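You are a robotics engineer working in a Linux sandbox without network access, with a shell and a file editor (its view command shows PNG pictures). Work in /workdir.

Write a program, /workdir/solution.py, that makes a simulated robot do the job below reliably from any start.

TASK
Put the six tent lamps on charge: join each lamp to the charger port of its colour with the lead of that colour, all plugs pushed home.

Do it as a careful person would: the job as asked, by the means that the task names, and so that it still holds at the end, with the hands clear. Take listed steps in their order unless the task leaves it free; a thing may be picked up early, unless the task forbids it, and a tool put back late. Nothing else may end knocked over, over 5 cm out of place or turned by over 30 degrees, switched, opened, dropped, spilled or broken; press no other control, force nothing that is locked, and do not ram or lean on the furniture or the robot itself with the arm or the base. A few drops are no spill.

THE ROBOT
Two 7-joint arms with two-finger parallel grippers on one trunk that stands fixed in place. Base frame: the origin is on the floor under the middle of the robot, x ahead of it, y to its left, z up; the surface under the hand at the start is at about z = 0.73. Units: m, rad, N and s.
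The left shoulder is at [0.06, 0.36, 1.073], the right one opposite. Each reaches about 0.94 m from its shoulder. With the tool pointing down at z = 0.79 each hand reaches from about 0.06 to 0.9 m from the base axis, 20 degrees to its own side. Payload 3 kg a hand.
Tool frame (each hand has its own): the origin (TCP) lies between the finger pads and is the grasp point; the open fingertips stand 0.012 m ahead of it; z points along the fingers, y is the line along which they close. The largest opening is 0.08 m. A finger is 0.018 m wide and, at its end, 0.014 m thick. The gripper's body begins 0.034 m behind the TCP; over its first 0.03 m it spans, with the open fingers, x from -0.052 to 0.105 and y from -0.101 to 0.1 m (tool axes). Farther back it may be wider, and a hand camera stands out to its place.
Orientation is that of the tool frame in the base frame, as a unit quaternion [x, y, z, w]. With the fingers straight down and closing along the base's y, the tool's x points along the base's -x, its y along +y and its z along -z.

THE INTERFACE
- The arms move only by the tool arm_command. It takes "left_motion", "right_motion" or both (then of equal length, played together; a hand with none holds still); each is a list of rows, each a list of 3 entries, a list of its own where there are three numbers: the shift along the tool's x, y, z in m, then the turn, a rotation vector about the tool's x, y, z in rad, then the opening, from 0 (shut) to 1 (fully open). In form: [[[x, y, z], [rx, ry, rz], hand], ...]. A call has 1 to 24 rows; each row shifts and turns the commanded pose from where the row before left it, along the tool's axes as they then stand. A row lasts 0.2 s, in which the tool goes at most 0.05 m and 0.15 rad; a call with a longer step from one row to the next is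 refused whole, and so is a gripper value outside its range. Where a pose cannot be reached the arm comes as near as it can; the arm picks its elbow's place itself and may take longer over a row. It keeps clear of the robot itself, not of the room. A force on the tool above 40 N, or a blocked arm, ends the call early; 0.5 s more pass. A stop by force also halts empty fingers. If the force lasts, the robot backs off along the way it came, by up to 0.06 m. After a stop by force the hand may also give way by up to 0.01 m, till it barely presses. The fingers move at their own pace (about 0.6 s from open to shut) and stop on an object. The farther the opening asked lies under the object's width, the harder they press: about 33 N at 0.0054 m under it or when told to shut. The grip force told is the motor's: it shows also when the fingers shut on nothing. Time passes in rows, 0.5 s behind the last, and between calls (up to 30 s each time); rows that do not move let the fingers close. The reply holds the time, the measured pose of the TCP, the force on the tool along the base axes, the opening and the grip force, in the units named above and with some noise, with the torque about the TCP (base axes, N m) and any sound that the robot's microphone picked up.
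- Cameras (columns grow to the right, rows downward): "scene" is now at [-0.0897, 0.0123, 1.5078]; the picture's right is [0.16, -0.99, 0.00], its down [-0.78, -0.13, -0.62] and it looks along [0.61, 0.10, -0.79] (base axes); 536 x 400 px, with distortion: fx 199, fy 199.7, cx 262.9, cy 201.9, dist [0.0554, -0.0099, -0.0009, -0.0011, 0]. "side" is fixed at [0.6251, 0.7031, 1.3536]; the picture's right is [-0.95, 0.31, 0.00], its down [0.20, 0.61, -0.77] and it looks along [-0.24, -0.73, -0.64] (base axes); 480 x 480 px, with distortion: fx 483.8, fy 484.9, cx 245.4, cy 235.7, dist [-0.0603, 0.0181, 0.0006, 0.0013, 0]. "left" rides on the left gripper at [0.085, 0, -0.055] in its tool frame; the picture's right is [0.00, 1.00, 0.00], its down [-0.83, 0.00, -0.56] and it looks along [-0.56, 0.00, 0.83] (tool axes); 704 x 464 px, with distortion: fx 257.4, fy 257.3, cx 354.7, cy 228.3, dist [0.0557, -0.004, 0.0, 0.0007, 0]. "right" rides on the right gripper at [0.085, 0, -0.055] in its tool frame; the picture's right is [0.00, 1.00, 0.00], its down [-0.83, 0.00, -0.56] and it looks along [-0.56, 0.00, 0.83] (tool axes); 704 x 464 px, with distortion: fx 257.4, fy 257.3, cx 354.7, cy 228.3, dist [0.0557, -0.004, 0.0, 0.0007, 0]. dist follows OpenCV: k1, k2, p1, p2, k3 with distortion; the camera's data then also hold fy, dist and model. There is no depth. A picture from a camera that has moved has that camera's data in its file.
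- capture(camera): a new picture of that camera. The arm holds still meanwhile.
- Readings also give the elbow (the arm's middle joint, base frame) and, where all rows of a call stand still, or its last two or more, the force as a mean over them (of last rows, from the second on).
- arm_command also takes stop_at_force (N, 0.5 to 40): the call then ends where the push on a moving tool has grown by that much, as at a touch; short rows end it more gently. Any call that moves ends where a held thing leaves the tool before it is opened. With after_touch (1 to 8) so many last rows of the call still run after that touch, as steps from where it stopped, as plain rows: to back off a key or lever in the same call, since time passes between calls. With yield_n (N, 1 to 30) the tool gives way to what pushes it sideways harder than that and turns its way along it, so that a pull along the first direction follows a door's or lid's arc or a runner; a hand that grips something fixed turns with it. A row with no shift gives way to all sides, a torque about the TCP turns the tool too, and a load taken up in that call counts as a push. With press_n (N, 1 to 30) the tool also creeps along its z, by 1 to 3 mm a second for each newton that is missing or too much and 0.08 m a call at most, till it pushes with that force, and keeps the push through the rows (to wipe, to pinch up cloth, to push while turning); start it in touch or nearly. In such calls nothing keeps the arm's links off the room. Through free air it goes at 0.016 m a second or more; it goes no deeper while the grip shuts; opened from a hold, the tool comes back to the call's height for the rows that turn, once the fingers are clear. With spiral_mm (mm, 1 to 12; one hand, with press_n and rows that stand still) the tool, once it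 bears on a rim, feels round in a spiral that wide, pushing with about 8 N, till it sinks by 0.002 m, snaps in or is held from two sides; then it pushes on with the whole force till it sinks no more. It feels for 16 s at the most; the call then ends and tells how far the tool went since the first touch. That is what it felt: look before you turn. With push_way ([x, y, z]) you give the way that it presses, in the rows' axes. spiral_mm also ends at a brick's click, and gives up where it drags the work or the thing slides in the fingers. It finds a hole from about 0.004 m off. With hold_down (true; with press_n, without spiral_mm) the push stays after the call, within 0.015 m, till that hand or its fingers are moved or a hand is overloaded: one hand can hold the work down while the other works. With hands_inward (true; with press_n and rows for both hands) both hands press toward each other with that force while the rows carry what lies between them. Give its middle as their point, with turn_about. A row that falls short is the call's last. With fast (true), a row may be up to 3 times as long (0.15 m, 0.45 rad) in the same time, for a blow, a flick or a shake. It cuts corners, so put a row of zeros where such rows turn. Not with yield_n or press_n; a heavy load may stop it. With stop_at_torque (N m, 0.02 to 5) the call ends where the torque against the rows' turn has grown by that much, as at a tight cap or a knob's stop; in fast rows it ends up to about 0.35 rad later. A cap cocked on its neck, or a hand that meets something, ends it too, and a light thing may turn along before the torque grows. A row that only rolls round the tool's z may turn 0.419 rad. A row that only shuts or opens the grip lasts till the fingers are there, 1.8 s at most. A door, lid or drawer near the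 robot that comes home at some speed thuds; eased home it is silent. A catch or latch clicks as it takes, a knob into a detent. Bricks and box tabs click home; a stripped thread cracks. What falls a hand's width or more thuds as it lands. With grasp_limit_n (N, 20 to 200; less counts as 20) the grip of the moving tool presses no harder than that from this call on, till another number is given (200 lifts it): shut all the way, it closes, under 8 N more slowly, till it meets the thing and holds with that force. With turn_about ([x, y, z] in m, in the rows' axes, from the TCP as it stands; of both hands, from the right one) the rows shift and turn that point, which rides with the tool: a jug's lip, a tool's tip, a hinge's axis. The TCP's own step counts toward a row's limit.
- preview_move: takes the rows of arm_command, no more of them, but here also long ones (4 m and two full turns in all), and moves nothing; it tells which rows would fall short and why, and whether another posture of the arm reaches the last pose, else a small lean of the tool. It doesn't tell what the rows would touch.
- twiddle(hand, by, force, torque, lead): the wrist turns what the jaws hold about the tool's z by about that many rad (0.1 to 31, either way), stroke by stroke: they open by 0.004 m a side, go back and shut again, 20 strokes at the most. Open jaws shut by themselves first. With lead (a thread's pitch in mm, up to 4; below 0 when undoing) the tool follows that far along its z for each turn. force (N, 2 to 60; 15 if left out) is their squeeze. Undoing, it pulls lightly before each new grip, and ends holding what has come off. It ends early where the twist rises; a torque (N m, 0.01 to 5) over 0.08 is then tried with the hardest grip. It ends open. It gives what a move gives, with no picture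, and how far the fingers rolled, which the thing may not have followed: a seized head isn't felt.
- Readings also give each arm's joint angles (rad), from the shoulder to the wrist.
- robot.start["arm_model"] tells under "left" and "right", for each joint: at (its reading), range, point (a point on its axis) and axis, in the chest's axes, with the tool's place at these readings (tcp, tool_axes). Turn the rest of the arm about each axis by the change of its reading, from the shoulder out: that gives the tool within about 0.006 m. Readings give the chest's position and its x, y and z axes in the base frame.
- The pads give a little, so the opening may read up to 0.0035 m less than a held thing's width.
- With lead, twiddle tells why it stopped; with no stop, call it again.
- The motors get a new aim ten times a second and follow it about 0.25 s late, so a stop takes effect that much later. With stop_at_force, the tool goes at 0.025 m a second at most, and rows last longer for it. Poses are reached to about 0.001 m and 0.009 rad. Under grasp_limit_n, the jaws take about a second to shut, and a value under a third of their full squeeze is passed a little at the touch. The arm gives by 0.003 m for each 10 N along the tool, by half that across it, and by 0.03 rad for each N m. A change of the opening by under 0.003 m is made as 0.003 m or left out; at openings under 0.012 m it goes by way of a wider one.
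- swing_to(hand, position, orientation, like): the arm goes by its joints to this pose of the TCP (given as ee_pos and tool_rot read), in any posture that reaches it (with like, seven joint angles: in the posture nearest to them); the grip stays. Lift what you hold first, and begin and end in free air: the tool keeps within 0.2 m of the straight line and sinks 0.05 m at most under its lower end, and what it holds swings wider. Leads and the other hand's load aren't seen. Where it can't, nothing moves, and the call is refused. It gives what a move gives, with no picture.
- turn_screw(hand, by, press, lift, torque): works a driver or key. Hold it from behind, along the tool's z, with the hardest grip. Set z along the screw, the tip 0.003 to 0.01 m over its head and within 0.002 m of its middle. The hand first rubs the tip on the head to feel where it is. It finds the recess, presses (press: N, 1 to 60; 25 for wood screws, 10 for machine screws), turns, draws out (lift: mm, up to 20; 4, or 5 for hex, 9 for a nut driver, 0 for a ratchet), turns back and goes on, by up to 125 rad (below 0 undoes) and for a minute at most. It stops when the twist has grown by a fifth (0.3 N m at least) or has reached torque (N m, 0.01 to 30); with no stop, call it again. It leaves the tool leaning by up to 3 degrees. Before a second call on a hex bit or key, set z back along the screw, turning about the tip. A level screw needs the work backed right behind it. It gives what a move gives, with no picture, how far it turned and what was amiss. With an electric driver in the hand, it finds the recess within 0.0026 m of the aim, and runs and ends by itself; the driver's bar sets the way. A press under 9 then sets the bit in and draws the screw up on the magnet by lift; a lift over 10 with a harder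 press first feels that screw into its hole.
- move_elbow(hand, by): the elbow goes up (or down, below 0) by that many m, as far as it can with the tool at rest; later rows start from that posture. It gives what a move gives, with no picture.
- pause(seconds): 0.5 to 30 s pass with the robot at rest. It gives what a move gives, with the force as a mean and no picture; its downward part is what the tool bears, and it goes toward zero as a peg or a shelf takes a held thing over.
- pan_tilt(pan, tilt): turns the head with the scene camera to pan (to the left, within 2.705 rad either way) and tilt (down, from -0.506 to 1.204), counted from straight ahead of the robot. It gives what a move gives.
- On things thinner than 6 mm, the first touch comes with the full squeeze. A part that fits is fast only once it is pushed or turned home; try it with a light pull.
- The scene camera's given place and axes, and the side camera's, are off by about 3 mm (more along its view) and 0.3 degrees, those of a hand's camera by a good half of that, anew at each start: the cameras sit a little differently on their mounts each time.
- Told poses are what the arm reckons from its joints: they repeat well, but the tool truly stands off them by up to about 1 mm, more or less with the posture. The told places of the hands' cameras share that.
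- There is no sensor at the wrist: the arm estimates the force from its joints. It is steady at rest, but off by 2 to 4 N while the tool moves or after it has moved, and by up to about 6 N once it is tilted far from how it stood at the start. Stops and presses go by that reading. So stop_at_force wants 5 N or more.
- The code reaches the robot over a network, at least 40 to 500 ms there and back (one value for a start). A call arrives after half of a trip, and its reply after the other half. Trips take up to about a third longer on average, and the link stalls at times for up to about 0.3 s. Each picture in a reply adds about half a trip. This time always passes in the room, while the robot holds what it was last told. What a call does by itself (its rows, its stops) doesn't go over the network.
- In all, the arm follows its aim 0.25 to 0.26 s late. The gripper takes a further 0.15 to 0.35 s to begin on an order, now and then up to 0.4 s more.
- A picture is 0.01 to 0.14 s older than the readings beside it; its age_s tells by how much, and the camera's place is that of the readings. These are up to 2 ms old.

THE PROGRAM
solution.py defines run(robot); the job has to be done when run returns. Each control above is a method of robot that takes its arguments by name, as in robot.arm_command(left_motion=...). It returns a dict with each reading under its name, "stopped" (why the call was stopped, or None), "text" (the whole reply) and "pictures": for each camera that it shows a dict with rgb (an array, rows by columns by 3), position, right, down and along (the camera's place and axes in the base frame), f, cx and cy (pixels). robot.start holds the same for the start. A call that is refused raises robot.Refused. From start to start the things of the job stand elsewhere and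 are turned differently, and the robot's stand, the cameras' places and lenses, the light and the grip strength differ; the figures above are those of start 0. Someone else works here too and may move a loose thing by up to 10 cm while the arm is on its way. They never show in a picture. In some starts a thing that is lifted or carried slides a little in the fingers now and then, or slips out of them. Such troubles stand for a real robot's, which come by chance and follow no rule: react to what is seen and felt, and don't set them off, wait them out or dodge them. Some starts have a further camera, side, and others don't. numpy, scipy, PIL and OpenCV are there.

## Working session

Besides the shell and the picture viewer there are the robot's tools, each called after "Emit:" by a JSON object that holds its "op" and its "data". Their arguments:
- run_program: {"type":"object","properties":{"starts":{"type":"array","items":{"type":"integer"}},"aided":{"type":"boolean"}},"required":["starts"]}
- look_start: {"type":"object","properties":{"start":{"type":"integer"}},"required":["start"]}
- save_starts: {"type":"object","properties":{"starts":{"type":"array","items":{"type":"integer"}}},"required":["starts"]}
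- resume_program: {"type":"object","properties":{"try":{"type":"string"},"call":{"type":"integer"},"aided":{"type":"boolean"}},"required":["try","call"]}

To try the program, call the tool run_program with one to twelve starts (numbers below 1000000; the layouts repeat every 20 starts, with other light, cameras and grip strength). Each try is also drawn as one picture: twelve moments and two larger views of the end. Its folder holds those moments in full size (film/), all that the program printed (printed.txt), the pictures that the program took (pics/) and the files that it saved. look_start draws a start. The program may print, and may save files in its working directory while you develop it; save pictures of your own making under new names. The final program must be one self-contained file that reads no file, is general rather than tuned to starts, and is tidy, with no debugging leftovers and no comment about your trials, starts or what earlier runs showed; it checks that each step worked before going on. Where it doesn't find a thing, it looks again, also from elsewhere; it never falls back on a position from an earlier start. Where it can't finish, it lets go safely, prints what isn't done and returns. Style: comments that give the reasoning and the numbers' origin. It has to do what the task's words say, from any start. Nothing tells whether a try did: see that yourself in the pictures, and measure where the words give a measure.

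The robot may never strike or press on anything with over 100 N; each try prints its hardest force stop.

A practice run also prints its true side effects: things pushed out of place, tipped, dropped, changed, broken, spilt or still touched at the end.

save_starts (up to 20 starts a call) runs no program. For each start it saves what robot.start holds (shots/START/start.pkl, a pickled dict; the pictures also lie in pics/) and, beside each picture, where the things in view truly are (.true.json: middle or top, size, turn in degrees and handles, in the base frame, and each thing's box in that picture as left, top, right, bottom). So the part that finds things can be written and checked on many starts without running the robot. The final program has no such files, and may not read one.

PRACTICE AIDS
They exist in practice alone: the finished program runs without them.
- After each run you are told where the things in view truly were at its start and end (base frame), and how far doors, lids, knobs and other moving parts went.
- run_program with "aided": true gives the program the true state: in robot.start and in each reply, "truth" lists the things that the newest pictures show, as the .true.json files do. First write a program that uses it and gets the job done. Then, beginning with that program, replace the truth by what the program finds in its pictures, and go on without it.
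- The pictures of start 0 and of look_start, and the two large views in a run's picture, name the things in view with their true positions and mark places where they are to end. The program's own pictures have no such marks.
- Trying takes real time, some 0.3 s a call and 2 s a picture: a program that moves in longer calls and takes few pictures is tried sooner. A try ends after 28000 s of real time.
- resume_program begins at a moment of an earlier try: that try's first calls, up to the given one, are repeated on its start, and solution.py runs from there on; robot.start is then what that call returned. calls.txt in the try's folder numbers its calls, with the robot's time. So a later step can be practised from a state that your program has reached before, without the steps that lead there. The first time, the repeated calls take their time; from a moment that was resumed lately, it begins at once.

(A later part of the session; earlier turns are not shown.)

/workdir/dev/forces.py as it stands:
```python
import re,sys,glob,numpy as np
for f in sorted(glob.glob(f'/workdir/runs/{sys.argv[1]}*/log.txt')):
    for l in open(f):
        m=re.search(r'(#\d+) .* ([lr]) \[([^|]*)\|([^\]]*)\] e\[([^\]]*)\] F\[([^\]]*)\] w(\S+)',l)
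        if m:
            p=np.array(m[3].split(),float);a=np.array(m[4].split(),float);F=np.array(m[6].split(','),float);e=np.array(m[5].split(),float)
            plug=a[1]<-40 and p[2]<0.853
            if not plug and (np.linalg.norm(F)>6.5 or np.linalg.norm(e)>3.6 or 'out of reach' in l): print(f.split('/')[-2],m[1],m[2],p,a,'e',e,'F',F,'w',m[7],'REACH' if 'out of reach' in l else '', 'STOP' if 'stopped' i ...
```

```bash
cd /workdir; sed -n 331,660p src/g_job.py
```

```text
            return pose

        self.approach(hand, backed_off(plug_grasp(hand, plug.point, plug.yaw, option.lean), 0.065), PLUG_OPENING)
        plug = self.same_plug(hand, plug, 0.012)
        self.must(plug, 'the plug is not where it was')
        self.feel_down(hand, grasp(option.run_up))
        if option.run_up:
            self.feel_to(hand, shifted(grasp(), 0.0005 * UP))
        for _ in range(2):
            before, now = plug, self.same_plug(hand, plug, 0.03 if option.run_up else 0.02)
            # In the fingers' shadow a poor fit misleads, but by no more than 4 mm.
            if now and (now.quality > 0.82 or np.linalg.norm(now.point - plug.point) > 0.005):
                plug = now
            if np.linalg.norm(plug.point - before.point) < 0.0025:
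                break
            if option.run_up:
                self.feel_to(hand, shifted(grasp(), 0.0005 * UP))
            else:
                rig.move(hand, shifted(rig.aim[hand], 0.004 * UP))
                self.feel_down(hand, grasp(), 0.005)
        self.close(hand, PLUG_WIDTHS)
        self.hold = hold_of(plug, rig.pose(hand))

    def lift_out(self, option, table):
        """Lift the held plug till the whole lead hangs free."""
        rig, hand, lie = self.rig, option.hand, table.lie(option.key[1])
        self.carry(hand, shifted(rig.aim[hand], 0.1 * UP))
        if lie.covered:
            # Lifted on the spot, it would stand the other lead on end, to topple over the table's edge.
            top = pose_at(self.way_out(option, lie).point - HANG)
            self.carry(hand, pose_at([*top[:2], TABLE + 0.24]), step=0.02)
        else:
            # Straight up from the other plug, so as not to drag the other leads, but clear of edge and row.
            top = pose_at([np.clip(option.partner[0], self.middle[0] - 0.21, self.middle[0] - 0.12), option.partner[1], TABLE + 0.03] - HANG)
        self.carry(hand, top, smooth=True)

    def lay_out(self, hand, key, table):
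        """Lay the plug that hangs from the hand on a clear spot, and go on to the port."""
        port, spot = self.holes[key], self.free_spot(table, key[1], hand)
        self.spots[key[1]].append(spot)
        touch = pose_at([*spot.point[:2], TABLE] - HANG)
        self.carry(hand, shifted(touch, 0.03 * UP), smooth=True)
        self.carry(hand, shifted(touch, -0.01 * UP), step=0.004)
        self.carry(hand, shifted(touch, (port - spot.point) * [0.5, 0.4, 0] - 0.15 * UP), step=0.02)
        self.rig.swing_out_elbow(hand)
        self.carry(hand, upright(self.hold, port + [-0.02, 0.05 * spot.side, 0.075]), step=0.03)
        return shifted(touch, 0.03 * UP)

    def to_port(self, option, table):
        """Where the lead's own cable has come to lie across the port, lay the lead another way."""
        hand, key = option.hand, option.key
        self.lift_out(option, table)
        for tries_left in (2, 1, 0):
            hanging = self.lay_out(hand, key, table)
            if self.sight_hole(hand, key) or not tries_left:
                break
            self.carry(hand, shifted(self.rig.aim[hand], 0.1 * UP))
            self.carry(hand, hanging, smooth=True)
        self.plug_in(hand, key)

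    def to_lamp(self, hand, key):
        """Take the second plug over the row, so that the slack falls behind it, clear of the open holes."""
        rig, hold = self.rig, self.hold
        anchor, start = self.holes[mate(key)], rig.aim[hand]
        self.carry(hand, shifted(start, 0.1 * UP), pose_at([anchor[0] - 0.12, (start[1] + anchor[1]) / 2, TABLE + 0.34]))
        rig.swing_out_elbow(hand)
        between = 0.6 * anchor + 0.4 * self.holes[key]
        way = [between + 0.29 * UP, between + [0.11, 0, 0.24]]
        for _ in range(3):
            way += [self.holes[key] + [0.1, 0, 0.11], self.holes[key] + 0.09 * UP]
            self.carry(hand, *(upright(hold, place) for place in way), step=0.03)
            if self.sight_hole(hand, key):
                break
            way = way[-1:]
        self.plug_in(hand, key)

    def put_down(self, hand, colour, table):
        rig = self.rig
        spot = self.free_spot(table, colour, hand)
        pose = shifted(plug_grasp(hand, spot.point, spot.yaw, self.hold.lean), 0.003 * UP)
        rig.rise(hand, TABLE + 0.23)
        rig.move(hand, shifted(pose, 0.2 * UP), shifted(pose, 0.015 * UP))
        rig.move(hand, pose, step=0.004, stop_at_force=8)

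    def drop_cable(self, hand, colour):
        """Let go of a cable just over the table. It can stay hanging on top of a pad, so the jaws
        open wide and the hand looks at itself: drawn on the table's plane, a cable so near the
        camera is thicker than a plug, and covers more than the 900 mm2 of the lead's two plugs."""
        rig, low = self.rig, self.rig.aim[hand]
        self.holding = None
        rig.grip(hand, FULL_OPENING)
        for along in SIDE[hand] * np.array([-0.16, 0.16, -0.16]):
            rig.move(hand, shifted(low, 0.1 * UP), rig.in_reach(hand, pose_at(low[:3] + 0.22 * UP, 0, 45 * DEG)))
            table = self.table_map([rig.look(hand)])
            if table.lumps(table.layers[colour]).sum() * table.plan.cell ** 2 < 0.002:
                return
            low = shifted(low, [0, along, 0])     # straight down, the lead could topple over the edge
            rig.move(hand, rig.in_reach(hand, low), step=0.02)

    # ---- plugging in

    def sight_hole(self, hand, key):
        """Hover over the hole and tell whether it is there and bare: a cable across it would be
        caught under the plug."""
        for _ in range(3):
            self.carry(hand, upright(self.hold, self.holes[key] + 0.055 * UP), step=0.03)
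            view = self.rig.look(hand)
            pixel = find_holes(view, self.grey[hand]).get(key)
            if pixel is None:
                break
            # From this low the view fixes y to 1 mm, but x only to 10 mm.
            off = view.on_plane(pixel, FACE[key[0]]) - self.holes[key]
            if abs(off[0]) < 0.014 and abs(off[1]) < 0.004:
                self.holes[key] = self.holes[key] + off * [0, 0.5, 0]
                return True
            self.holes[key] = self.holes[key] + off
        return False

    def feel_for_hole(self, hand, key):
        """Get the pin into the hole; gives the height of the hand with the tip level with the face.

        A lamp stands loose in its rack and would rock along with a pin that rubs over it, so the
        pin only dabs. A touch 10 mm beside the hole tells where the face is, however the plug sits."""
        rig, level = self.rig, upright(self.hold, self.holes[key])
        beside = shifted(level, [-0.01, 0, 0])
        self.carry(hand, shifted(beside, 0.01 * UP), step=0.02)
        rig.move(hand, shifted(beside, -0.012 * UP), step=0.002, stop_at_force=8)
        self.must(rig.reading['stopped'], f'the {key[0]} was not felt')
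        self.must(abs(rig.pose(hand)[2] - level[2]) < 0.007, 'the plug sits wrongly in the fingers')
        level[2] = rig.pose(hand)[2]
        for offset in PECKS:
            # Asked 5 mm down, the pin goes 3 mm into the hole, or stays on the face with 12 N.
            lifted, above = rig.aim[hand].copy(), shifted(level, offset + 0.003 * UP)
            lifted[2] = above[2]
            self.must(rig.move(hand, lifted, lifted, above, above, shifted(above, -0.008 * UP), step=0.004), 'the hand was held up')
            if rig.pose(hand)[2] < level[2] - 0.0017:
                return level[2]
        raise Setback('the pin did not find the hole')

    def push(self, hand, rest):
        """Push down till the latch snaps, with 32 N at the most: each 3 mm of aim add 6 N.

        A side force jams the pin, so the hand gives way by the arm's own 0.15 mm a newton to what
        passes the 3 N by which the reading may be off."""
        rig, since = self.rig, len(self.rig.sounds)
        for _ in range(8):
            force = rig.force(hand) - rest
            shift = 0.00015 * (force - force.clip(-3, 3)) * [1, 1, 0] - 0.003 * UP
            if force[2] > (14 if rig.heard('snap', since) else 26) or not rig.move(hand, shifted(rig.aim[hand], shift)):
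                break
        rig.move(hand, rig.pose(hand))
        return rig.heard('snap', since)

    def grip_standing(self, hand, key, depth):
        """Close on a plug that stands so deep in its hole; gives the force reading before that."""
        rig = self.rig
        self.hold = USUAL_HOLD
        self.must(rig.move(hand, upright(self.hold, self.holes[key] - depth * UP), step=0.01), 'the hand was held up')
        rest = rig.force(hand)
        self.close(hand, PLUG_WIDTHS)
        return rest

    def let_go(self, hand):
        self.holding = None
        self.rig.grip(hand, 0.022)

    def pull_out(self, hand):
        """Draw the held plug out of a port. Its pop is no sign that another plug came loose."""
        since = len(self.rig.sounds)
        self.carry(hand, shifted(self.rig.aim[hand], 0.025 * UP), step=0.005)
        del self.rig.sounds[since:]

    def plug_in(self, hand, key):
        """Stand the held plug in its hole and push it home: it has to snap and to sink by its pin's length."""
        rig = self.rig
        rest = rig.force(hand)
        face = self.feel_for_hole(hand, key)
        home = self.push(hand, rest) and rig.pose(hand)[2] < face - PIN + 0.001
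        for _ in range(2):
            if not home:
                # The plug is askew, or the fingertips have met the face. Let go, it stands straight
                # in the hole and can be taken anew; lifted, it would take a lamp along.
                self.let_go(hand)
                home = self.push(hand, self.grip_standing(hand, key, AT_LATCH))
        if not home and key[0] == 'port':
            self.pull_out(hand)
            raise Setback('the plug did not go home')
        self.filled.add(key)
        if not home:
            self.doubtful.add(key)
        self.let_go(hand)
        rig.move(hand, shifted(rig.aim[hand], [-0.05, 0, 0.02]))

    def reach_standing(self, hand, key):
        """Bring the open hand in front of a plug that stands in its hole."""
        rig, grasp = self.rig, upright(USUAL_HOLD, self.holes[key] - PIN * UP)
        self.approach(hand, pose_at(grasp[:3] + [-0.12, 0, 0.2]), 0.022)
        rig.swing_out_elbow(hand)
        self.must(rig.move(hand, shifted(grasp, [-0.05, 0, 0.03]), shifted(grasp, [-0.02, 0, 0.008])), 'the hand could not get there')

    # ---- steps

    def connect(self, option, table):
        self.pick_plug(option)
        if mate(option.key) in self.filled:
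            self.to_lamp(option.hand, option.key)
        else:
            self.to_port(option, table)

    def lay_again(self, option, table):
        """The free plug can't be taken: pull the other one out of its port and lay the lead anew."""
        hand = option.hand
        self.reach_standing(hand, option.key)
        self.grip_standing(hand, option.key, PIN)
        self.filled.remove(option.key)
        self.pull_out(hand)
        self.to_port(option, table)

    def rake(self, option, table):
        """No plug can be taken where it lies: push one into the open. The hand leans away from the
        row as it comes down, then straightens, which lifts its camera over what lies ahead."""
        rig, hand = self.rig, option.hand

        def at(distance, pitch):
            return rake_pose(hand, option.at + distance * heading(option.way), option.way, pitch * DEG)

        self.approach(hand, shifted(at(-0.006, -21), 0.07 * UP), 0)
        shift = self.cable_shift(hand, option.key[1], option.at)
        self.feel_down(hand, shifted(at(-0.006, -21), shift))
        pushed = rig.move(hand, at(0.01, -21), at(0.04, -8), at(option.far, -8), step=0.005, stop_at_force=12)
        back = shifted(rig.aim[hand], -0.003 * heading(option.way))
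        rig.move(hand, back, shifted(back, 0.06 * UP), step=0.015)
        self.must(pushed, 'the rake was held up')

    def move_lead(self, option, table):
        """No plug can be taken where it lies: lift the lead by its cable and lay it out in the open."""
        rig, hand, colour, length = self.rig, option.hand, option.key[1], option.length
        first, last = self.free_line(table, colour, hand, 0.7 * length)
        self.approach(hand, shifted(option.grasp, 0.07 * UP), CABLE_OPENING)
        self.feel_down(hand, shifted(option.grasp, self.cable_shift(hand, colour, option.at)))
        self.close(hand, CABLE_WIDTHS)
        touch = pose_at(first + (length + 0.05) * UP)
        self.carry(hand, shifted(rig.aim[hand], 0.12 * UP))
        self.carry(hand, shifted(touch, 0.04 * UP), smooth=True)
        self.carry(hand, shifted(touch, -0.02 * UP), step=0.006)
        self.carry(hand, pose_at(last + 0.026 * UP), step=0.025)
        self.drop_cable(hand, colour)

    def press_again(self, option, table):
        """Push on a plug that may have come loose."""
        rig, hand = self.rig, option.hand
        self.doubtful.remove(option.key)
        self.reach_standing(hand, option.key)
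        self.filled.remove(option.key)
        self.push(hand, self.grip_standing(hand, option.key, PIN - 0.002))
        self.filled.add(option.key)
        self.let_go(hand)
        rig.move(hand, shifted(rig.aim[hand], [-0.05, 0, 0.02]))

    def withdraw(self, hand, colour, table):
        """End a step, however it went: nothing in the jaws, the arm up and in its first posture."""
        rig = self.rig
        if self.holding == PLUG_WIDTHS and rig.width(hand) > PLUG_WIDTHS[0][0]:
            self.put_down(hand, colour, table)
        self.holding = None
        if rig.opening[hand] == 0:
            rig.grip(hand, CABLE_OPENING)
        rig.rise(hand, TABLE + 0.28)
        rig.opening[hand] = PLUG_OPENING
        for each in (hand, OTHER[hand]):
            rig.settle(each, pose_at([self.middle[0] - 0.12, self.middle[1] + 0.22 * SIDE[each], TABLE + 0.3], 0, 15 * DEG))

    def choose(self, views):
        """The next step and the map it was chosen on. If none is good, look from elsewhere too."""
        for shift, apart in (((-0.15, 0), 0.14), ((-0.1, 0), 0.36), (None, None)):
            self.review_holes(views[-2:])
            table = self.table_map(views)
            option = self.next_step(table)
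            if shift is None or len(self.filled) == len(HOLES) or option and option.cost < 9:
                break
            views = views + self.look_down(shift, apart)
        if option is None and self.doubtful & self.filled:
            key = min(self.doubtful & self.filled)
            option = Record(step=self.press_again, key=key, at=self.holes[key], hand=min(SIDE, key=lambda hand: self.hole_strain(hand, key)))
        return option, table

    def work(self):
        views = self.find_row()
        for _ in range(ROUNDS):
            option, table = self.choose(views)
            if option is None:
                return
            since, failures = len(self.rig.sounds), len(self.failures)
            try:
                option.step(option, table)
            except Setback as setback:
                print(f'{option.key[1]} lead: {setback}')
                self.failures.append(option)
            self.withdraw(option.hand, option.key[1], table)
            if len(self.failures) > failures:     # something may have been moved
                self.review_holes(self.look_at_row())
            if self.rig.heard('pop', since):      # the sound of a plug that leaves its latch
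                self.doubtful |= self.filled
            views = self.look_down()


def run(robot):
    job = Job(robot)
    try:
        job.work()
    except Setback as setback:
        print(setback)
    job.rig.move_both({hand: [parked(hand)] for hand in SIDE})
    for kind, colour in HOLES:
        if (kind, colour) not in job.filled:
            print(f'Not done: no plug in the {colour} {kind}.')
    if len(job.filled) == len(HOLES):
        print('All six lamps are on charge.')
```

```bash
cd /workdir; ls runs/027_start66 | head -30; ls runs/027_start66/film; python3 dev/forces.py 027 | tail -60
```

```text
calls.txt
film
film.png
log.txt
pics
printed.txt
s0012.pkl
s0046.pkl
s0086.pkl
s0119.pkl
s0150.pkl
s0176.pkl
s0189.pkl
s0222.pkl
s0250.pkl
s0284.pkl
s0311.pkl
s0344.pkl
s0371.pkl
s0387.pkl
s0403.pkl
s0419.pkl
s0454.pkl
s0490.pkl
solution.py
v0002.pkl
v0003.pkl
v0005.pkl
v0006.pkl
v0008.pkl
00_0s.png
01_39s.png
02_76s.png
03_101s.png
04_149s.png
05_192s.png
06_274s.png
07_344s.png
08_478s.png
09_590s.png
10_770s.png
11_838s.png
027_start60 #174 r [ 0.61   -0.1379  0.8542] [ -0. -55.   0.] e [-0.1  0.5 12.6] F [-1.2  1.9  1.9] w 0.0122  STOP
027_start64 #186 l [0.6105 0.4119 0.8532] [  0. -55.   0.] e [ 0.2  0.2 12.4] F [-2.5  2.1  0.3] w 0.0123  STOP
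027_start64 #247 l [0.6097 0.3397 0.8535] [ -0. -55.  -0.] e [-0.6 -0.3 13. ] F [-2.6  0.2  0.3] w 0.0123  STOP
027_start64 #306 l [ 0.6104 -0.2115  0.8531] [  0. -55.   0.] e [-0.8 -0.  12.1] F [-2.1  2.3  0.7] w 0.0123  STOP
027_start64 #378 l [ 0.6111 -0.0677  0.8535] [  0. -55.   0.] e [ 0.3  0.1 12.6] F [-1.8  0.8  0.3] w 0.0123  STOP
027_start65 #127 r [0.6106 0.1182 0.8536] [  0. -45.  -0.] e [-0.4  0.8 11.3] F [-1.9 -0.3  1.2] w 0.0125  STOP
027_start65 #313 l [0.4118 0.1142 0.7489] [-95.  45.   0.] e [ 0.4 -3.4  2.9] F [-1.  -0.3  1.7] w 0.0194  STOP
027_start65 #318 l [0.4083 0.0756 0.748 ] [-93.  45.  -0.] e [-1.1  5.3  1.5] F [ 0.4 -0.1  4.6] w 0.0192  STOP
027_start65 #319 l [0.407  0.0787 1.0085] [-93.  44.  -0.] e [-1.3  3.1 -1.5] F [0.1 1.1 0.3] w 0.0195  
027_start65 #340 l [0.6089 0.1879 0.8537] [  0. -45.  -0.] e [ 0.1 -0.8 11.6] F [-0.5  2.   1.6] w 0.0125  STOP
027_start66 #50 r [ 0.5558 -0.1975  0.7496] [16. 35.  0.] e [1.6 0.6 3.6] F [1.6 1.  1.9] w 0.0193  STOP
027_start66 #55 r [ 0.5577 -0.1949  0.7483] [28. 35.  0.] e [1.1 0.3 2.3] F [1.9 3.4 5.5] w 0.0195  
027_start66 #57 r [ 0.5574 -0.1945  0.7483] [28. 35. -0.] e [0.8 0.7 2.3] F [1.2 3.9 6.2] w 0.0124  
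027_start66 #64 r [ 0.7073 -0.3123  0.8531] [ -0. -55.  -0.] e [-0.7 -0.1 10.7] F [-0.9  2.4 -0.2] w 0.0124  STOP
027_start66 #160 l [0.7211 0.2406 0.9071] [  0. -55.   0.] e [-0.1 -0.  -0.3] F [-0.9  2.7 -6.5] w 0.0124  
027_start66 #163 l [0.711  0.2406 0.8533] [  0. -55.   0.] e [-0.2 -0.1 12.9] F [-0.5  1.4 -3.1] w 0.0124  STOP
027_start66 #234 l [ 0.7105 -0.1683  0.8615] [ -0. -55.  -0.] e [ 0.4 -0.5 -0.5] F [ 0.9  3.6 -5.4] w 0.0124  
027_start66 #297 l [0.7105 0.1691 0.8537] [  0. -55.  -0.] e [-0.   0.4 12.2] F [-2.3  3.3 -2.1] w 0.0124  STOP
027_start66 #376 r [ 0.6305 -0.0579  0.7459] [-10. -21.  -0.] e [ 73.4 -14.3   2.1] F [-0.8 -0.4  4.2] w 0.0  STOP
027_start66 #392 r [ 0.6071 -0.0674  0.7458] [-12. -19.   0.] e [ 45.2 -10.2   2. ] F [-1.3  0.6 -1.1] w 0.0  STOP
027_start66 #408 r [ 0.59   -0.0731  0.7459] [ -8. -21.  -0.] e [26.5 -3.9  2.1] F [-2.6  0.6  1.3] w 0.0  STOP
027_start66 #463 l [0.7204 0.3125 0.9421] [ -0. -55.  -0.] e [-0.1  0.1 -0.5] F [-0.6  2.9 -6.1] w 0.0123  
027_start66 #467 l [0.7107 0.3129 0.8553] [ -0. -55.  -0.] e [ 0.2  0.2 14.7] F [-0.7  2.9 -2.5] w 0.0123  STOP
027_start66 #468 l [0.7209 0.3121 0.8554] [ -0. -55.  -0.] e [ 0.4 -0.6  5.1] F [-1.6  5.   9.5] w 0.0123  
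027_start70 #189 l [0.5595 0.3617 0.8531] [ -0. -55.  -0.] e [ 0.1 -0.6 12.8] F [-1.   0.2  1.1] w 0.0124  STOP
027_start73 #117 r [ 0.6095 -0.1411  0.853 ] [  0. -55.   0.] e [-0.4 -0.1 11.5] F [0.1 0.  0.4] w 0.0123  STOP
027_start73 #189 l [0.6108 0.4103 0.8531] [  0. -55.   0.] e [-0.2 -1.2 12.1] F [-0.2 -1.3 -0.2] w 0.0123  STOP
027_start75 #57 l [0.5611 0.168  0.8535] [  0. -45.   0.] e [ 0.7  0.1 11.7] F [-2.2 -0.7  0.1] w 0.0122  STOP
027_start75 #173 r [ 0.5593 -0.3113  0.853 ] [ -0. -55.   0.] e [-0.1 -0.2 11.9] F [ 0.9 -2.4  3.1] w 0.0122  STOP
027_start75 #231 l [0.5603 0.2397 0.8534] [  0. -55.  -0.] e [-0.1  0.3 12.4] F [-2.5  0.3 -0.3] w 0.0122  STOP
027_start75 #302 l [ 0.5595 -0.1679  0.853 ] [  0. -55.   0.] e [-0.8 -0.4 11.5] F [-3.6 -0.6 -0.9] w 0.0122  STOP
027_start75 #373 l [0.561  0.3104 0.8533] [  0. -55.   0.] e [ 0.3 -1.  12.2] F [-3.5 -0.1  1.2] w 0.0122  STOP
027_start76 #56 l [0.6602 0.119  0.8534] [  0. -55.   0.] e [ 1.   0.4 12.6] F [-3.1  2.2  2.9] w 0.0124  STOP
027_start76 #246 l [0.3977 0.547  1.1024] [ 0. 20.  0.] e [-2.3 -3.   2.4] F [-1.7  1.2  1.1] w 0.0192  
027_start76 #344 l [0.6595 0.2625 0.8533] [ -0. -55.   0.] e [-0.5  0.  12.4] F [-2.   1.9  3.1] w 0.0124  STOP
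027_start77 #56 l [0.6095 0.3904 0.854 ] [  0. -45.  -0.] e [-0.5  0.8 12.1] F [3.6 1.5 5.5] w 0.0124  STOP
027_start77 #115 l [ 0.6106 -0.1627  0.8544] [ -0. -45.   0.] e [ 0.  -1.3 12.6] F [2.1 0.5 2.6] w 0.0124  STOP
027_start77 #173 l [0.6099 0.3189 0.8536] [  0. -45.   0.] e [ 0.   0.9 11.9] F [2.1 2.  3.7] w 0.0124  STOP
027_start77 #243 l [ 0.6108 -0.018   0.8534] [  0. -55.   0.] e [-0.3 -0.3 13. ] F [4.2 1.1 0.8] w 0.0124  STOP
027_start77 #376 l [0.6091 0.4613 0.853 ] [  0. -55.   0.] e [-0.9 -0.2 12.2] F [4.5 0.4 2.7] w 0.0124  STOP
027_start78 #16 l [0.4597 0.1573 0.7473] [93. 44.  0.] e [-0.   2.1  1.3] F [-0.1 -0.5  9.2] w 0.0204  
027_start78 #18 l [0.4601 0.1561 0.7473] [93. 44.  0.] e [0.4 0.9 1.3] F [0.3 0.1 8.2] w 0.0122  
027_start78 #251 l [0.6102 0.2679 0.8531] [ -0. -45.  -0.] e [-0.3 -0.2 11.9] F [-2.9 -3.3  4.1] w 0.0122  STOP
027_start78 #311 l [0.6105 0.4113 0.8534] [ -0. -55.  -0.] e [ 0.3 -0.5 12.4] F [ 0.6 -2.   2.3] w 0.0122  STOP
027_start78 #312 l [0.6194 0.4125 0.8534] [  0. -55.   0.] e [-0.8  0.7  5. ] F [-1.7 -2.3 18. ] w 0.0122  
027_start78 #371 r [ 0.6105 -0.1399  0.854 ] [ -0. -45.   0.] e [ 0.8  0.1 12.6] F [ 1.1  1.1 -0.4] w 0.0122  STOP
027_start79 #118 r [ 0.6101 -0.139   0.8531] [  0. -55.   0.] e [ 0.1  0.2 13.2] F [-0.9 -0.6  2.6] w 0.0125  STOP
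027_start79 #189 l [0.6118 0.4114 0.8534] [ -0. -55.  -0.] e [ 0.1 -0.6 12.2] F [-0.9  2.6  3. ] w 0.0125  STOP
027_start79 #340 l [0.6101 0.3405 0.8534] [ -0. -55.  -0.] e [-0.5  0.4 11.4] F [-0.9  3.2  4. ] w 0.0125  STOP
027_start79 #411 l [ 0.6108 -0.0672  0.853 ] [ -0. -55.  -0.] e [ 0.7 -0.5 12. ] F [0.5 1.4 4.2] w 0.0125  STOP
027_start82 #58 r [ 0.7586 -0.2609  0.8534] [  0. -55.   0.] e [-0.5  0.4 12.6] F [-0.7 -0.5  2. ] w 0.0124  STOP
027_start82 #396 l [0.7603 0.2183 0.8532] [  0. -55.   0.] e [ 0.1 -0.2 13.3] F [ 0.7 -1.5 -0.3] w 0.0124  STOP
```

View /workdir/runs/027_start66/film.png

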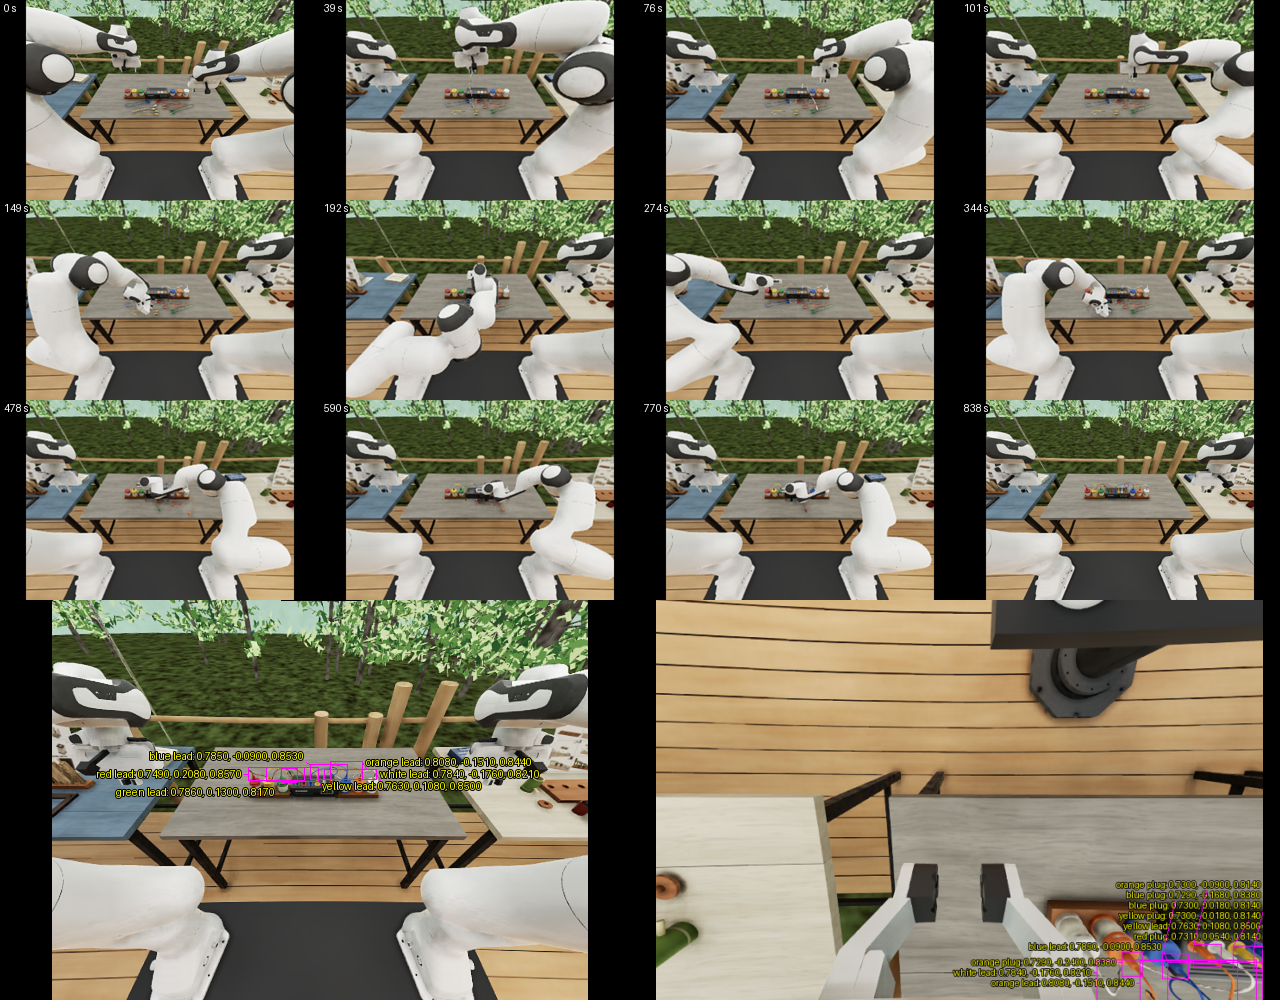

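```bash
cd /workdir; grep -n -i "force" runs/027_start66/calls.txt | grep -v stop_at_force | head; sed -n 1,6p runs/027_start66/calls.txt | cut -c1-250; grep -n "STOP" runs/027_start66/log.txt | cut -c1-260 | head -60
```

```text
1 1.6 s arm_command
2 1.6 s capture
3 1.7 s capture
4 4.6 s arm_command
5 4.7 s capture
6 4.8 s capture
```

```bash
cd /workdir; awk '/call 371/,/call 419/' runs/027_start66/log.txt | cut -c1-230
```

```text
STEP rake right ('port', 'red') cost 2.59 at [ 0.629 -0.056] buried 0 1.00 lean 0 way 170 0.08 call 371
   #372 t=652/1580 l [0.4015 0.5498 1.1002 | 0 20 0] e[ 1.5 -0.2  0.2] F[-0.8, -0.1, -1.2] w0.0193 q[-0.2 -0.3 -0.2  2.3 -0.2  1.5 -0.3]  
   #372 t=652/1580 r [0.6387 -0.0582 0.8151 | -10 -21 -0] e[-0.  -0.3 -0. ] F[-0.7, 2.3, 0.0] w0.0 q[ 0.6  0.6 -0.2  2.  -0.5  0.3  1.1]  
   look right 373
   #374 t=653/1583 r [0.6352 -0.0586 0.7667 | -10 -21 -0] e[ 0.1 -0.5  0.6] F[-1.5, 1.6, -0.2] w0.0 q[ 0.7  0.7 -0.2  2.  -0.5  0.2  1.2]  
   #375 t=656/1587 r [0.6403 -0.0595 0.7461 | -10 -21 -0] e[-0.5 -0.4  1. ] F[-2.9, -0.1, 3.3] w0.0 q[ 0.7  0.8 -0.2  1.9 -0.5  0.2  1.2] {'stop_at_force': 8} 
   #376 t=657/1588 r [0.6305 -0.0579 0.7459 | -10 -21 -0] e[ 73.4 -14.3   2.1] F[-0.8, -0.4, 4.2] w0.0 q[ 0.7  0.8 -0.2  1.9 -0.5  0.2  1.2] {'stop_at_force': 12} ["stopped in row 5 (right hand): the force on the tool changed by a
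   #377 t=659/1590 r [0.6342 -0.0577 0.8049 | -10 -21 -0] e[ 0.7  0.7 -1. ] F[-2.5, 1.9, -1.1] w0.0 q[ 0.7  0.6 -0.2  2.  -0.5  0.3  1.1]  
PRINT red lead: the rake was held up
   #378 t=660/1591 r [0.6343 -0.0577 0.8050 | -10 -21 -0] e[ 0.8  0.7 -0.9] F[-2.5, 1.8, -1.1] w0.0281 q[ 0.7  0.6 -0.2  2.  -0.5  0.3  1.1]  
   #379 t=662/1592 r [0.6333 -0.0581 1.0089 | -10 -21 -0] e[-0.2  0.3 -1.1] F[-0.5, 2.6, -0.1] w0.0281 q[ 0.6  0.2 -0.1  2.  -0.4  0.6  0.9]  
   #380 t=664 swing_to right el[ 0.21 -0.32  1.36] q[ 0.2  0.2 -0.   1.8  0.1  1.3  0.2] 
   #381 t=666 swing_to left el[0.22 0.33 1.36] q[0.1 0.3 0.1 1.8 0.  1.3 0.2] 
   #382 t=668/1597 l [0.7394 0.1849 0.9869 | -0 14 0] e[-0.5 -0.3  0.8] F[-0.1, 0.0, 0.0] w0.0193 q[ 0.2  0.7  0.1  1.1 -0.   1.5  0.3]  
   #382 t=668/1597 r [0.7392 -0.1846 0.9867 | 0 14 -0] e[-0.7  0.2  0.6] F[1.0, 1.2, 0.6] w0.0199 q[0.2 0.7 0.  1.1 0.1 1.5 0.2]  
   look left 383
   look right 384
   #385 t=670/1601 l [0.6737 0.2094 0.9780 | -0 32 0] e[-0.5 -0.3 -0.3] F[0.4, 0.6, 0.2] w0.0193 q[0.1 0.7 0.1 1.2 0.  1.8 0.2]  
   #385 t=670/1601 r [0.6744 -0.2092 0.9780 | 0 32 0] e[ 0.2  0.2 -0.3] F[0.4, 1.2, 1.0] w0.0199 q[0.2 0.7 0.  1.2 0.1 1.8 0.2]  
   look left 386
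   look right 387
STEP rake right ('port', 'red') cost 2.54 at [ 0.614 -0.068] buried 0 1.00 lean 0 way 168 0.06 call 387
   #388 t=677/1611 l [0.4009 0.5498 1.1008 | -0 20 -0] e[ 0.9 -0.2  0.8] F[-0.1, 1.1, 1.3] w0.0193 q[-0.3 -0.3 -0.2  2.3 -0.2  1.5 -0.4]  
   #388 t=677/1611 r [0.6234 -0.0707 0.8150 | -12 -21 0] e[-0.  -0.6 -0.1] F[-0.9, 2.5, 0.4] w0.0 q[ 0.6  0.6 -0.2  2.1 -0.5  0.3  1.2]  
   look right 389
   #390 t=678/1614 r [0.6177 -0.0696 0.7662 | -12 -21 0] e[ 0.  -0.4  0.1] F[-0.4, 2.4, -1.1] w0.0 q[ 0.7  0.7 -0.2  2.  -0.6  0.2  1.3]  
   #391 t=681/1617 r [0.6238 -0.0705 0.7461 | -12 -21 0] e[ 0.5 -0.1  1. ] F[-2.0, 1.8, 2.3] w0.0 q[ 0.7  0.8 -0.2  2.  -0.5  0.2  1.3] {'stop_at_force': 8} 
   #392 t=683/1621 r [0.6071 -0.0674 0.7458 | -12 -19 0] e[ 45.2 -10.2   2. ] F[-1.3, 0.6, -1.1] w0.0 q[ 0.7  0.7 -0.2  2.  -0.5  0.2  1.3] {'stop_at_force': 12} ["stopped in row 6 (right hand): the force on the tool changed by as
   #393 t=686/1623 r [0.6113 -0.0667 0.8046 | -12 -19 -0] e[ 1.3  1.3 -1.2] F[-1.2, 1.0, -0.3] w0.0 q[ 0.6  0.6 -0.2  2.1 -0.5  0.3  1.2]  
PRINT red lead: the rake was held up
   #394 t=687/1624 r [0.6113 -0.0667 0.8045 | -12 -19 -0] e[ 1.3  1.3 -1.3] F[-1.1, 1.0, -0.3] w0.0281 q[ 0.6  0.6 -0.2  2.1 -0.5  0.3  1.2]  
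   #395 t=688/1625 r [0.6118 -0.0675 1.0090 | -12 -19 -0] e[ 1.8  0.5 -1. ] F[-1.0, 1.3, 0.1] w0.0281 q[ 0.6  0.2 -0.   2.1 -0.3  0.7  1. ]  
   #396 t=690 swing_to right el[ 0.21 -0.32  1.36] q[0.2 0.2 0.  1.8 0.1 1.3 0.2] 
   #397 t=693 swing_to left el[0.22 0.33 1.36] q[0.1 0.3 0.2 1.8 0.  1.3 0.2] 
   #398 t=695/1631 l [0.7393 0.1852 0.9862 | -0 14 0] e[-0.6  0.   0.1] F[0.7, 1.0, 0.6] w0.0193 q[ 0.2  0.7  0.1  1.1 -0.   1.5  0.3]  
   #398 t=695/1631 r [0.7398 -0.1843 0.9862 | 0 14 0] e[-0.1  0.5  0.1] F[1.1, 0.9, 1.1] w0.0199 q[0.2 0.7 0.  1.1 0.  1.5 0.2]  
   look left 399
   look right 400
   #401 t=697/1635 l [0.6739 0.2092 0.9778 | -0 32 -0] e[-0.3 -0.5 -0.5] F[-0.1, -1.1, 0.9] w0.0193 q[0.1 0.7 0.1 1.2 0.  1.8 0.2]  
   #401 t=697/1635 r [0.6734 -0.2084 0.9779 | 0 32 0] e[-0.8  1.  -0.4] F[0.3, 1.9, 1.5] w0.0199 q[0.2 0.7 0.  1.2 0.1 1.8 0.2]  
   look left 402
   look right 403
STEP rake right ('port', 'red') cost 2.46 at [ 0.596 -0.074] buried 0 1.00 lean 0 way 172 0.04 call 403
   #404 t=704/1647 l [0.3999 0.5494 1.0997 | -0 20 -0] e[-0.1 -0.6 -0.3] F[-0.8, 0.0, 0.7] w0.0193 q[-0.2 -0.3 -0.2  2.3 -0.2  1.5 -0.4]  
   #404 t=704/1647 r [0.6060 -0.0754 0.8149 | -8 -21 -0] e[ 0.  -0.2 -0.2] F[-1.5, 3.3, -0.5] w0.0 q[ 0.6  0.6 -0.2  2.1 -0.6  0.2  1.2]  
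   look right 405
   #406 t=705/1650 r [0.5985 -0.0759 0.7666 | -8 -21 -0] e[-0.5 -0.   0.5] F[-1.1, 1.6, 0.3] w0.0 q[ 0.7  0.7 -0.2  2.1 -0.6  0.1  1.3]  
   #407 t=708/1654 r [0.6049 -0.0771 0.7459 | -8 -21 -0] e[ 0.2 -0.4  0.8] F[-1.9, 1.2, 2.3] w0.0 q[ 0.7  0.7 -0.2  2.1 -0.6  0.1  1.3] {'stop_at_force': 8} 
   #408 t=709/1658 r [0.5900 -0.0731 0.7459 | -8 -21 -0] e[26.5 -3.9  2.1] F[-2.6, 0.6, 1.3] w0.0 q[ 0.7  0.7 -0.3  2.1 -0.6  0.1  1.3] {'stop_at_force': 12} ["stopped in row 6 (right hand): the force on the tool changed by as muc
   #409 t=711/1661 r [0.5939 -0.0743 0.8056 | -8 -21 -0] e[ 0.9 -0.8 -0.3] F[-0.1, 1.2, -0.2] w0.0 q[ 0.7  0.6 -0.2  2.1 -0.6  0.2  1.2]  
PRINT red lead: the rake was held up
   #410 t=712/1662 r [0.5939 -0.0742 0.8056 | -8 -21 -0] e[ 0.9 -0.7 -0.3] F[-0.4, 1.2, -0.1] w0.0281 q[ 0.7  0.6 -0.2  2.1 -0.6  0.2  1.2]  
   #411 t=714/1664 r [0.5939 -0.0729 1.0095 | -8 -21 -0] e[ 0.9  0.6 -0.5] F[-1.3, 1.3, -1.1] w0.0281 q[ 0.6  0.1 -0.1  2.2 -0.4  0.6  1. ]  
   #412 t=716 swing_to right el[ 0.21 -0.32  1.36] q[0.2 0.2 0.  1.8 0.1 1.3 0.2] 
   #413 t=718 swing_to left el[0.21 0.33 1.36] q[0.1 0.2 0.2 1.8 0.  1.3 0.2] 
   #414 t=721/1669 l [0.7403 0.1858 0.9865 | -0 14 0] e[0.4 0.6 0.4] F[-0.9, -0.8, 1.6] w0.0193 q[ 0.2  0.8  0.1  1.1 -0.   1.5  0.3]  
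   #414 t=721/1669 r [0.7396 -0.1843 0.9863 | 0 14 0] e[-0.3  0.5  0.2] F[0.5, 0.8, -0.8] w0.0199 q[0.2 0.7 0.  1.1 0.1 1.5 0.2]  
   look left 415
   look right 416
   #417 t=723/1675 l [0.6742 0.2101 0.9777 | 0 32 0] e[ 0.   0.4 -0.6] F[-0.3, -1.4, 0.9] w0.0193 q[0.1 0.7 0.1 1.2 0.  1.8 0.2]  
   #417 t=723/1675 r [0.6736 -0.2092 0.9778 | 0 32 0] e[-0.6  0.2 -0.5] F[1.0, 0.9, 1.5] w0.0199 q[0.2 0.7 0.  1.2 0.1 1.8 0.2]  
   look left 418
   look right 419
STEP connect right ('port', 'red') cost 1.38 at [ 0.598 -0.008] buried 0 1.00 lean 45 call 419
```

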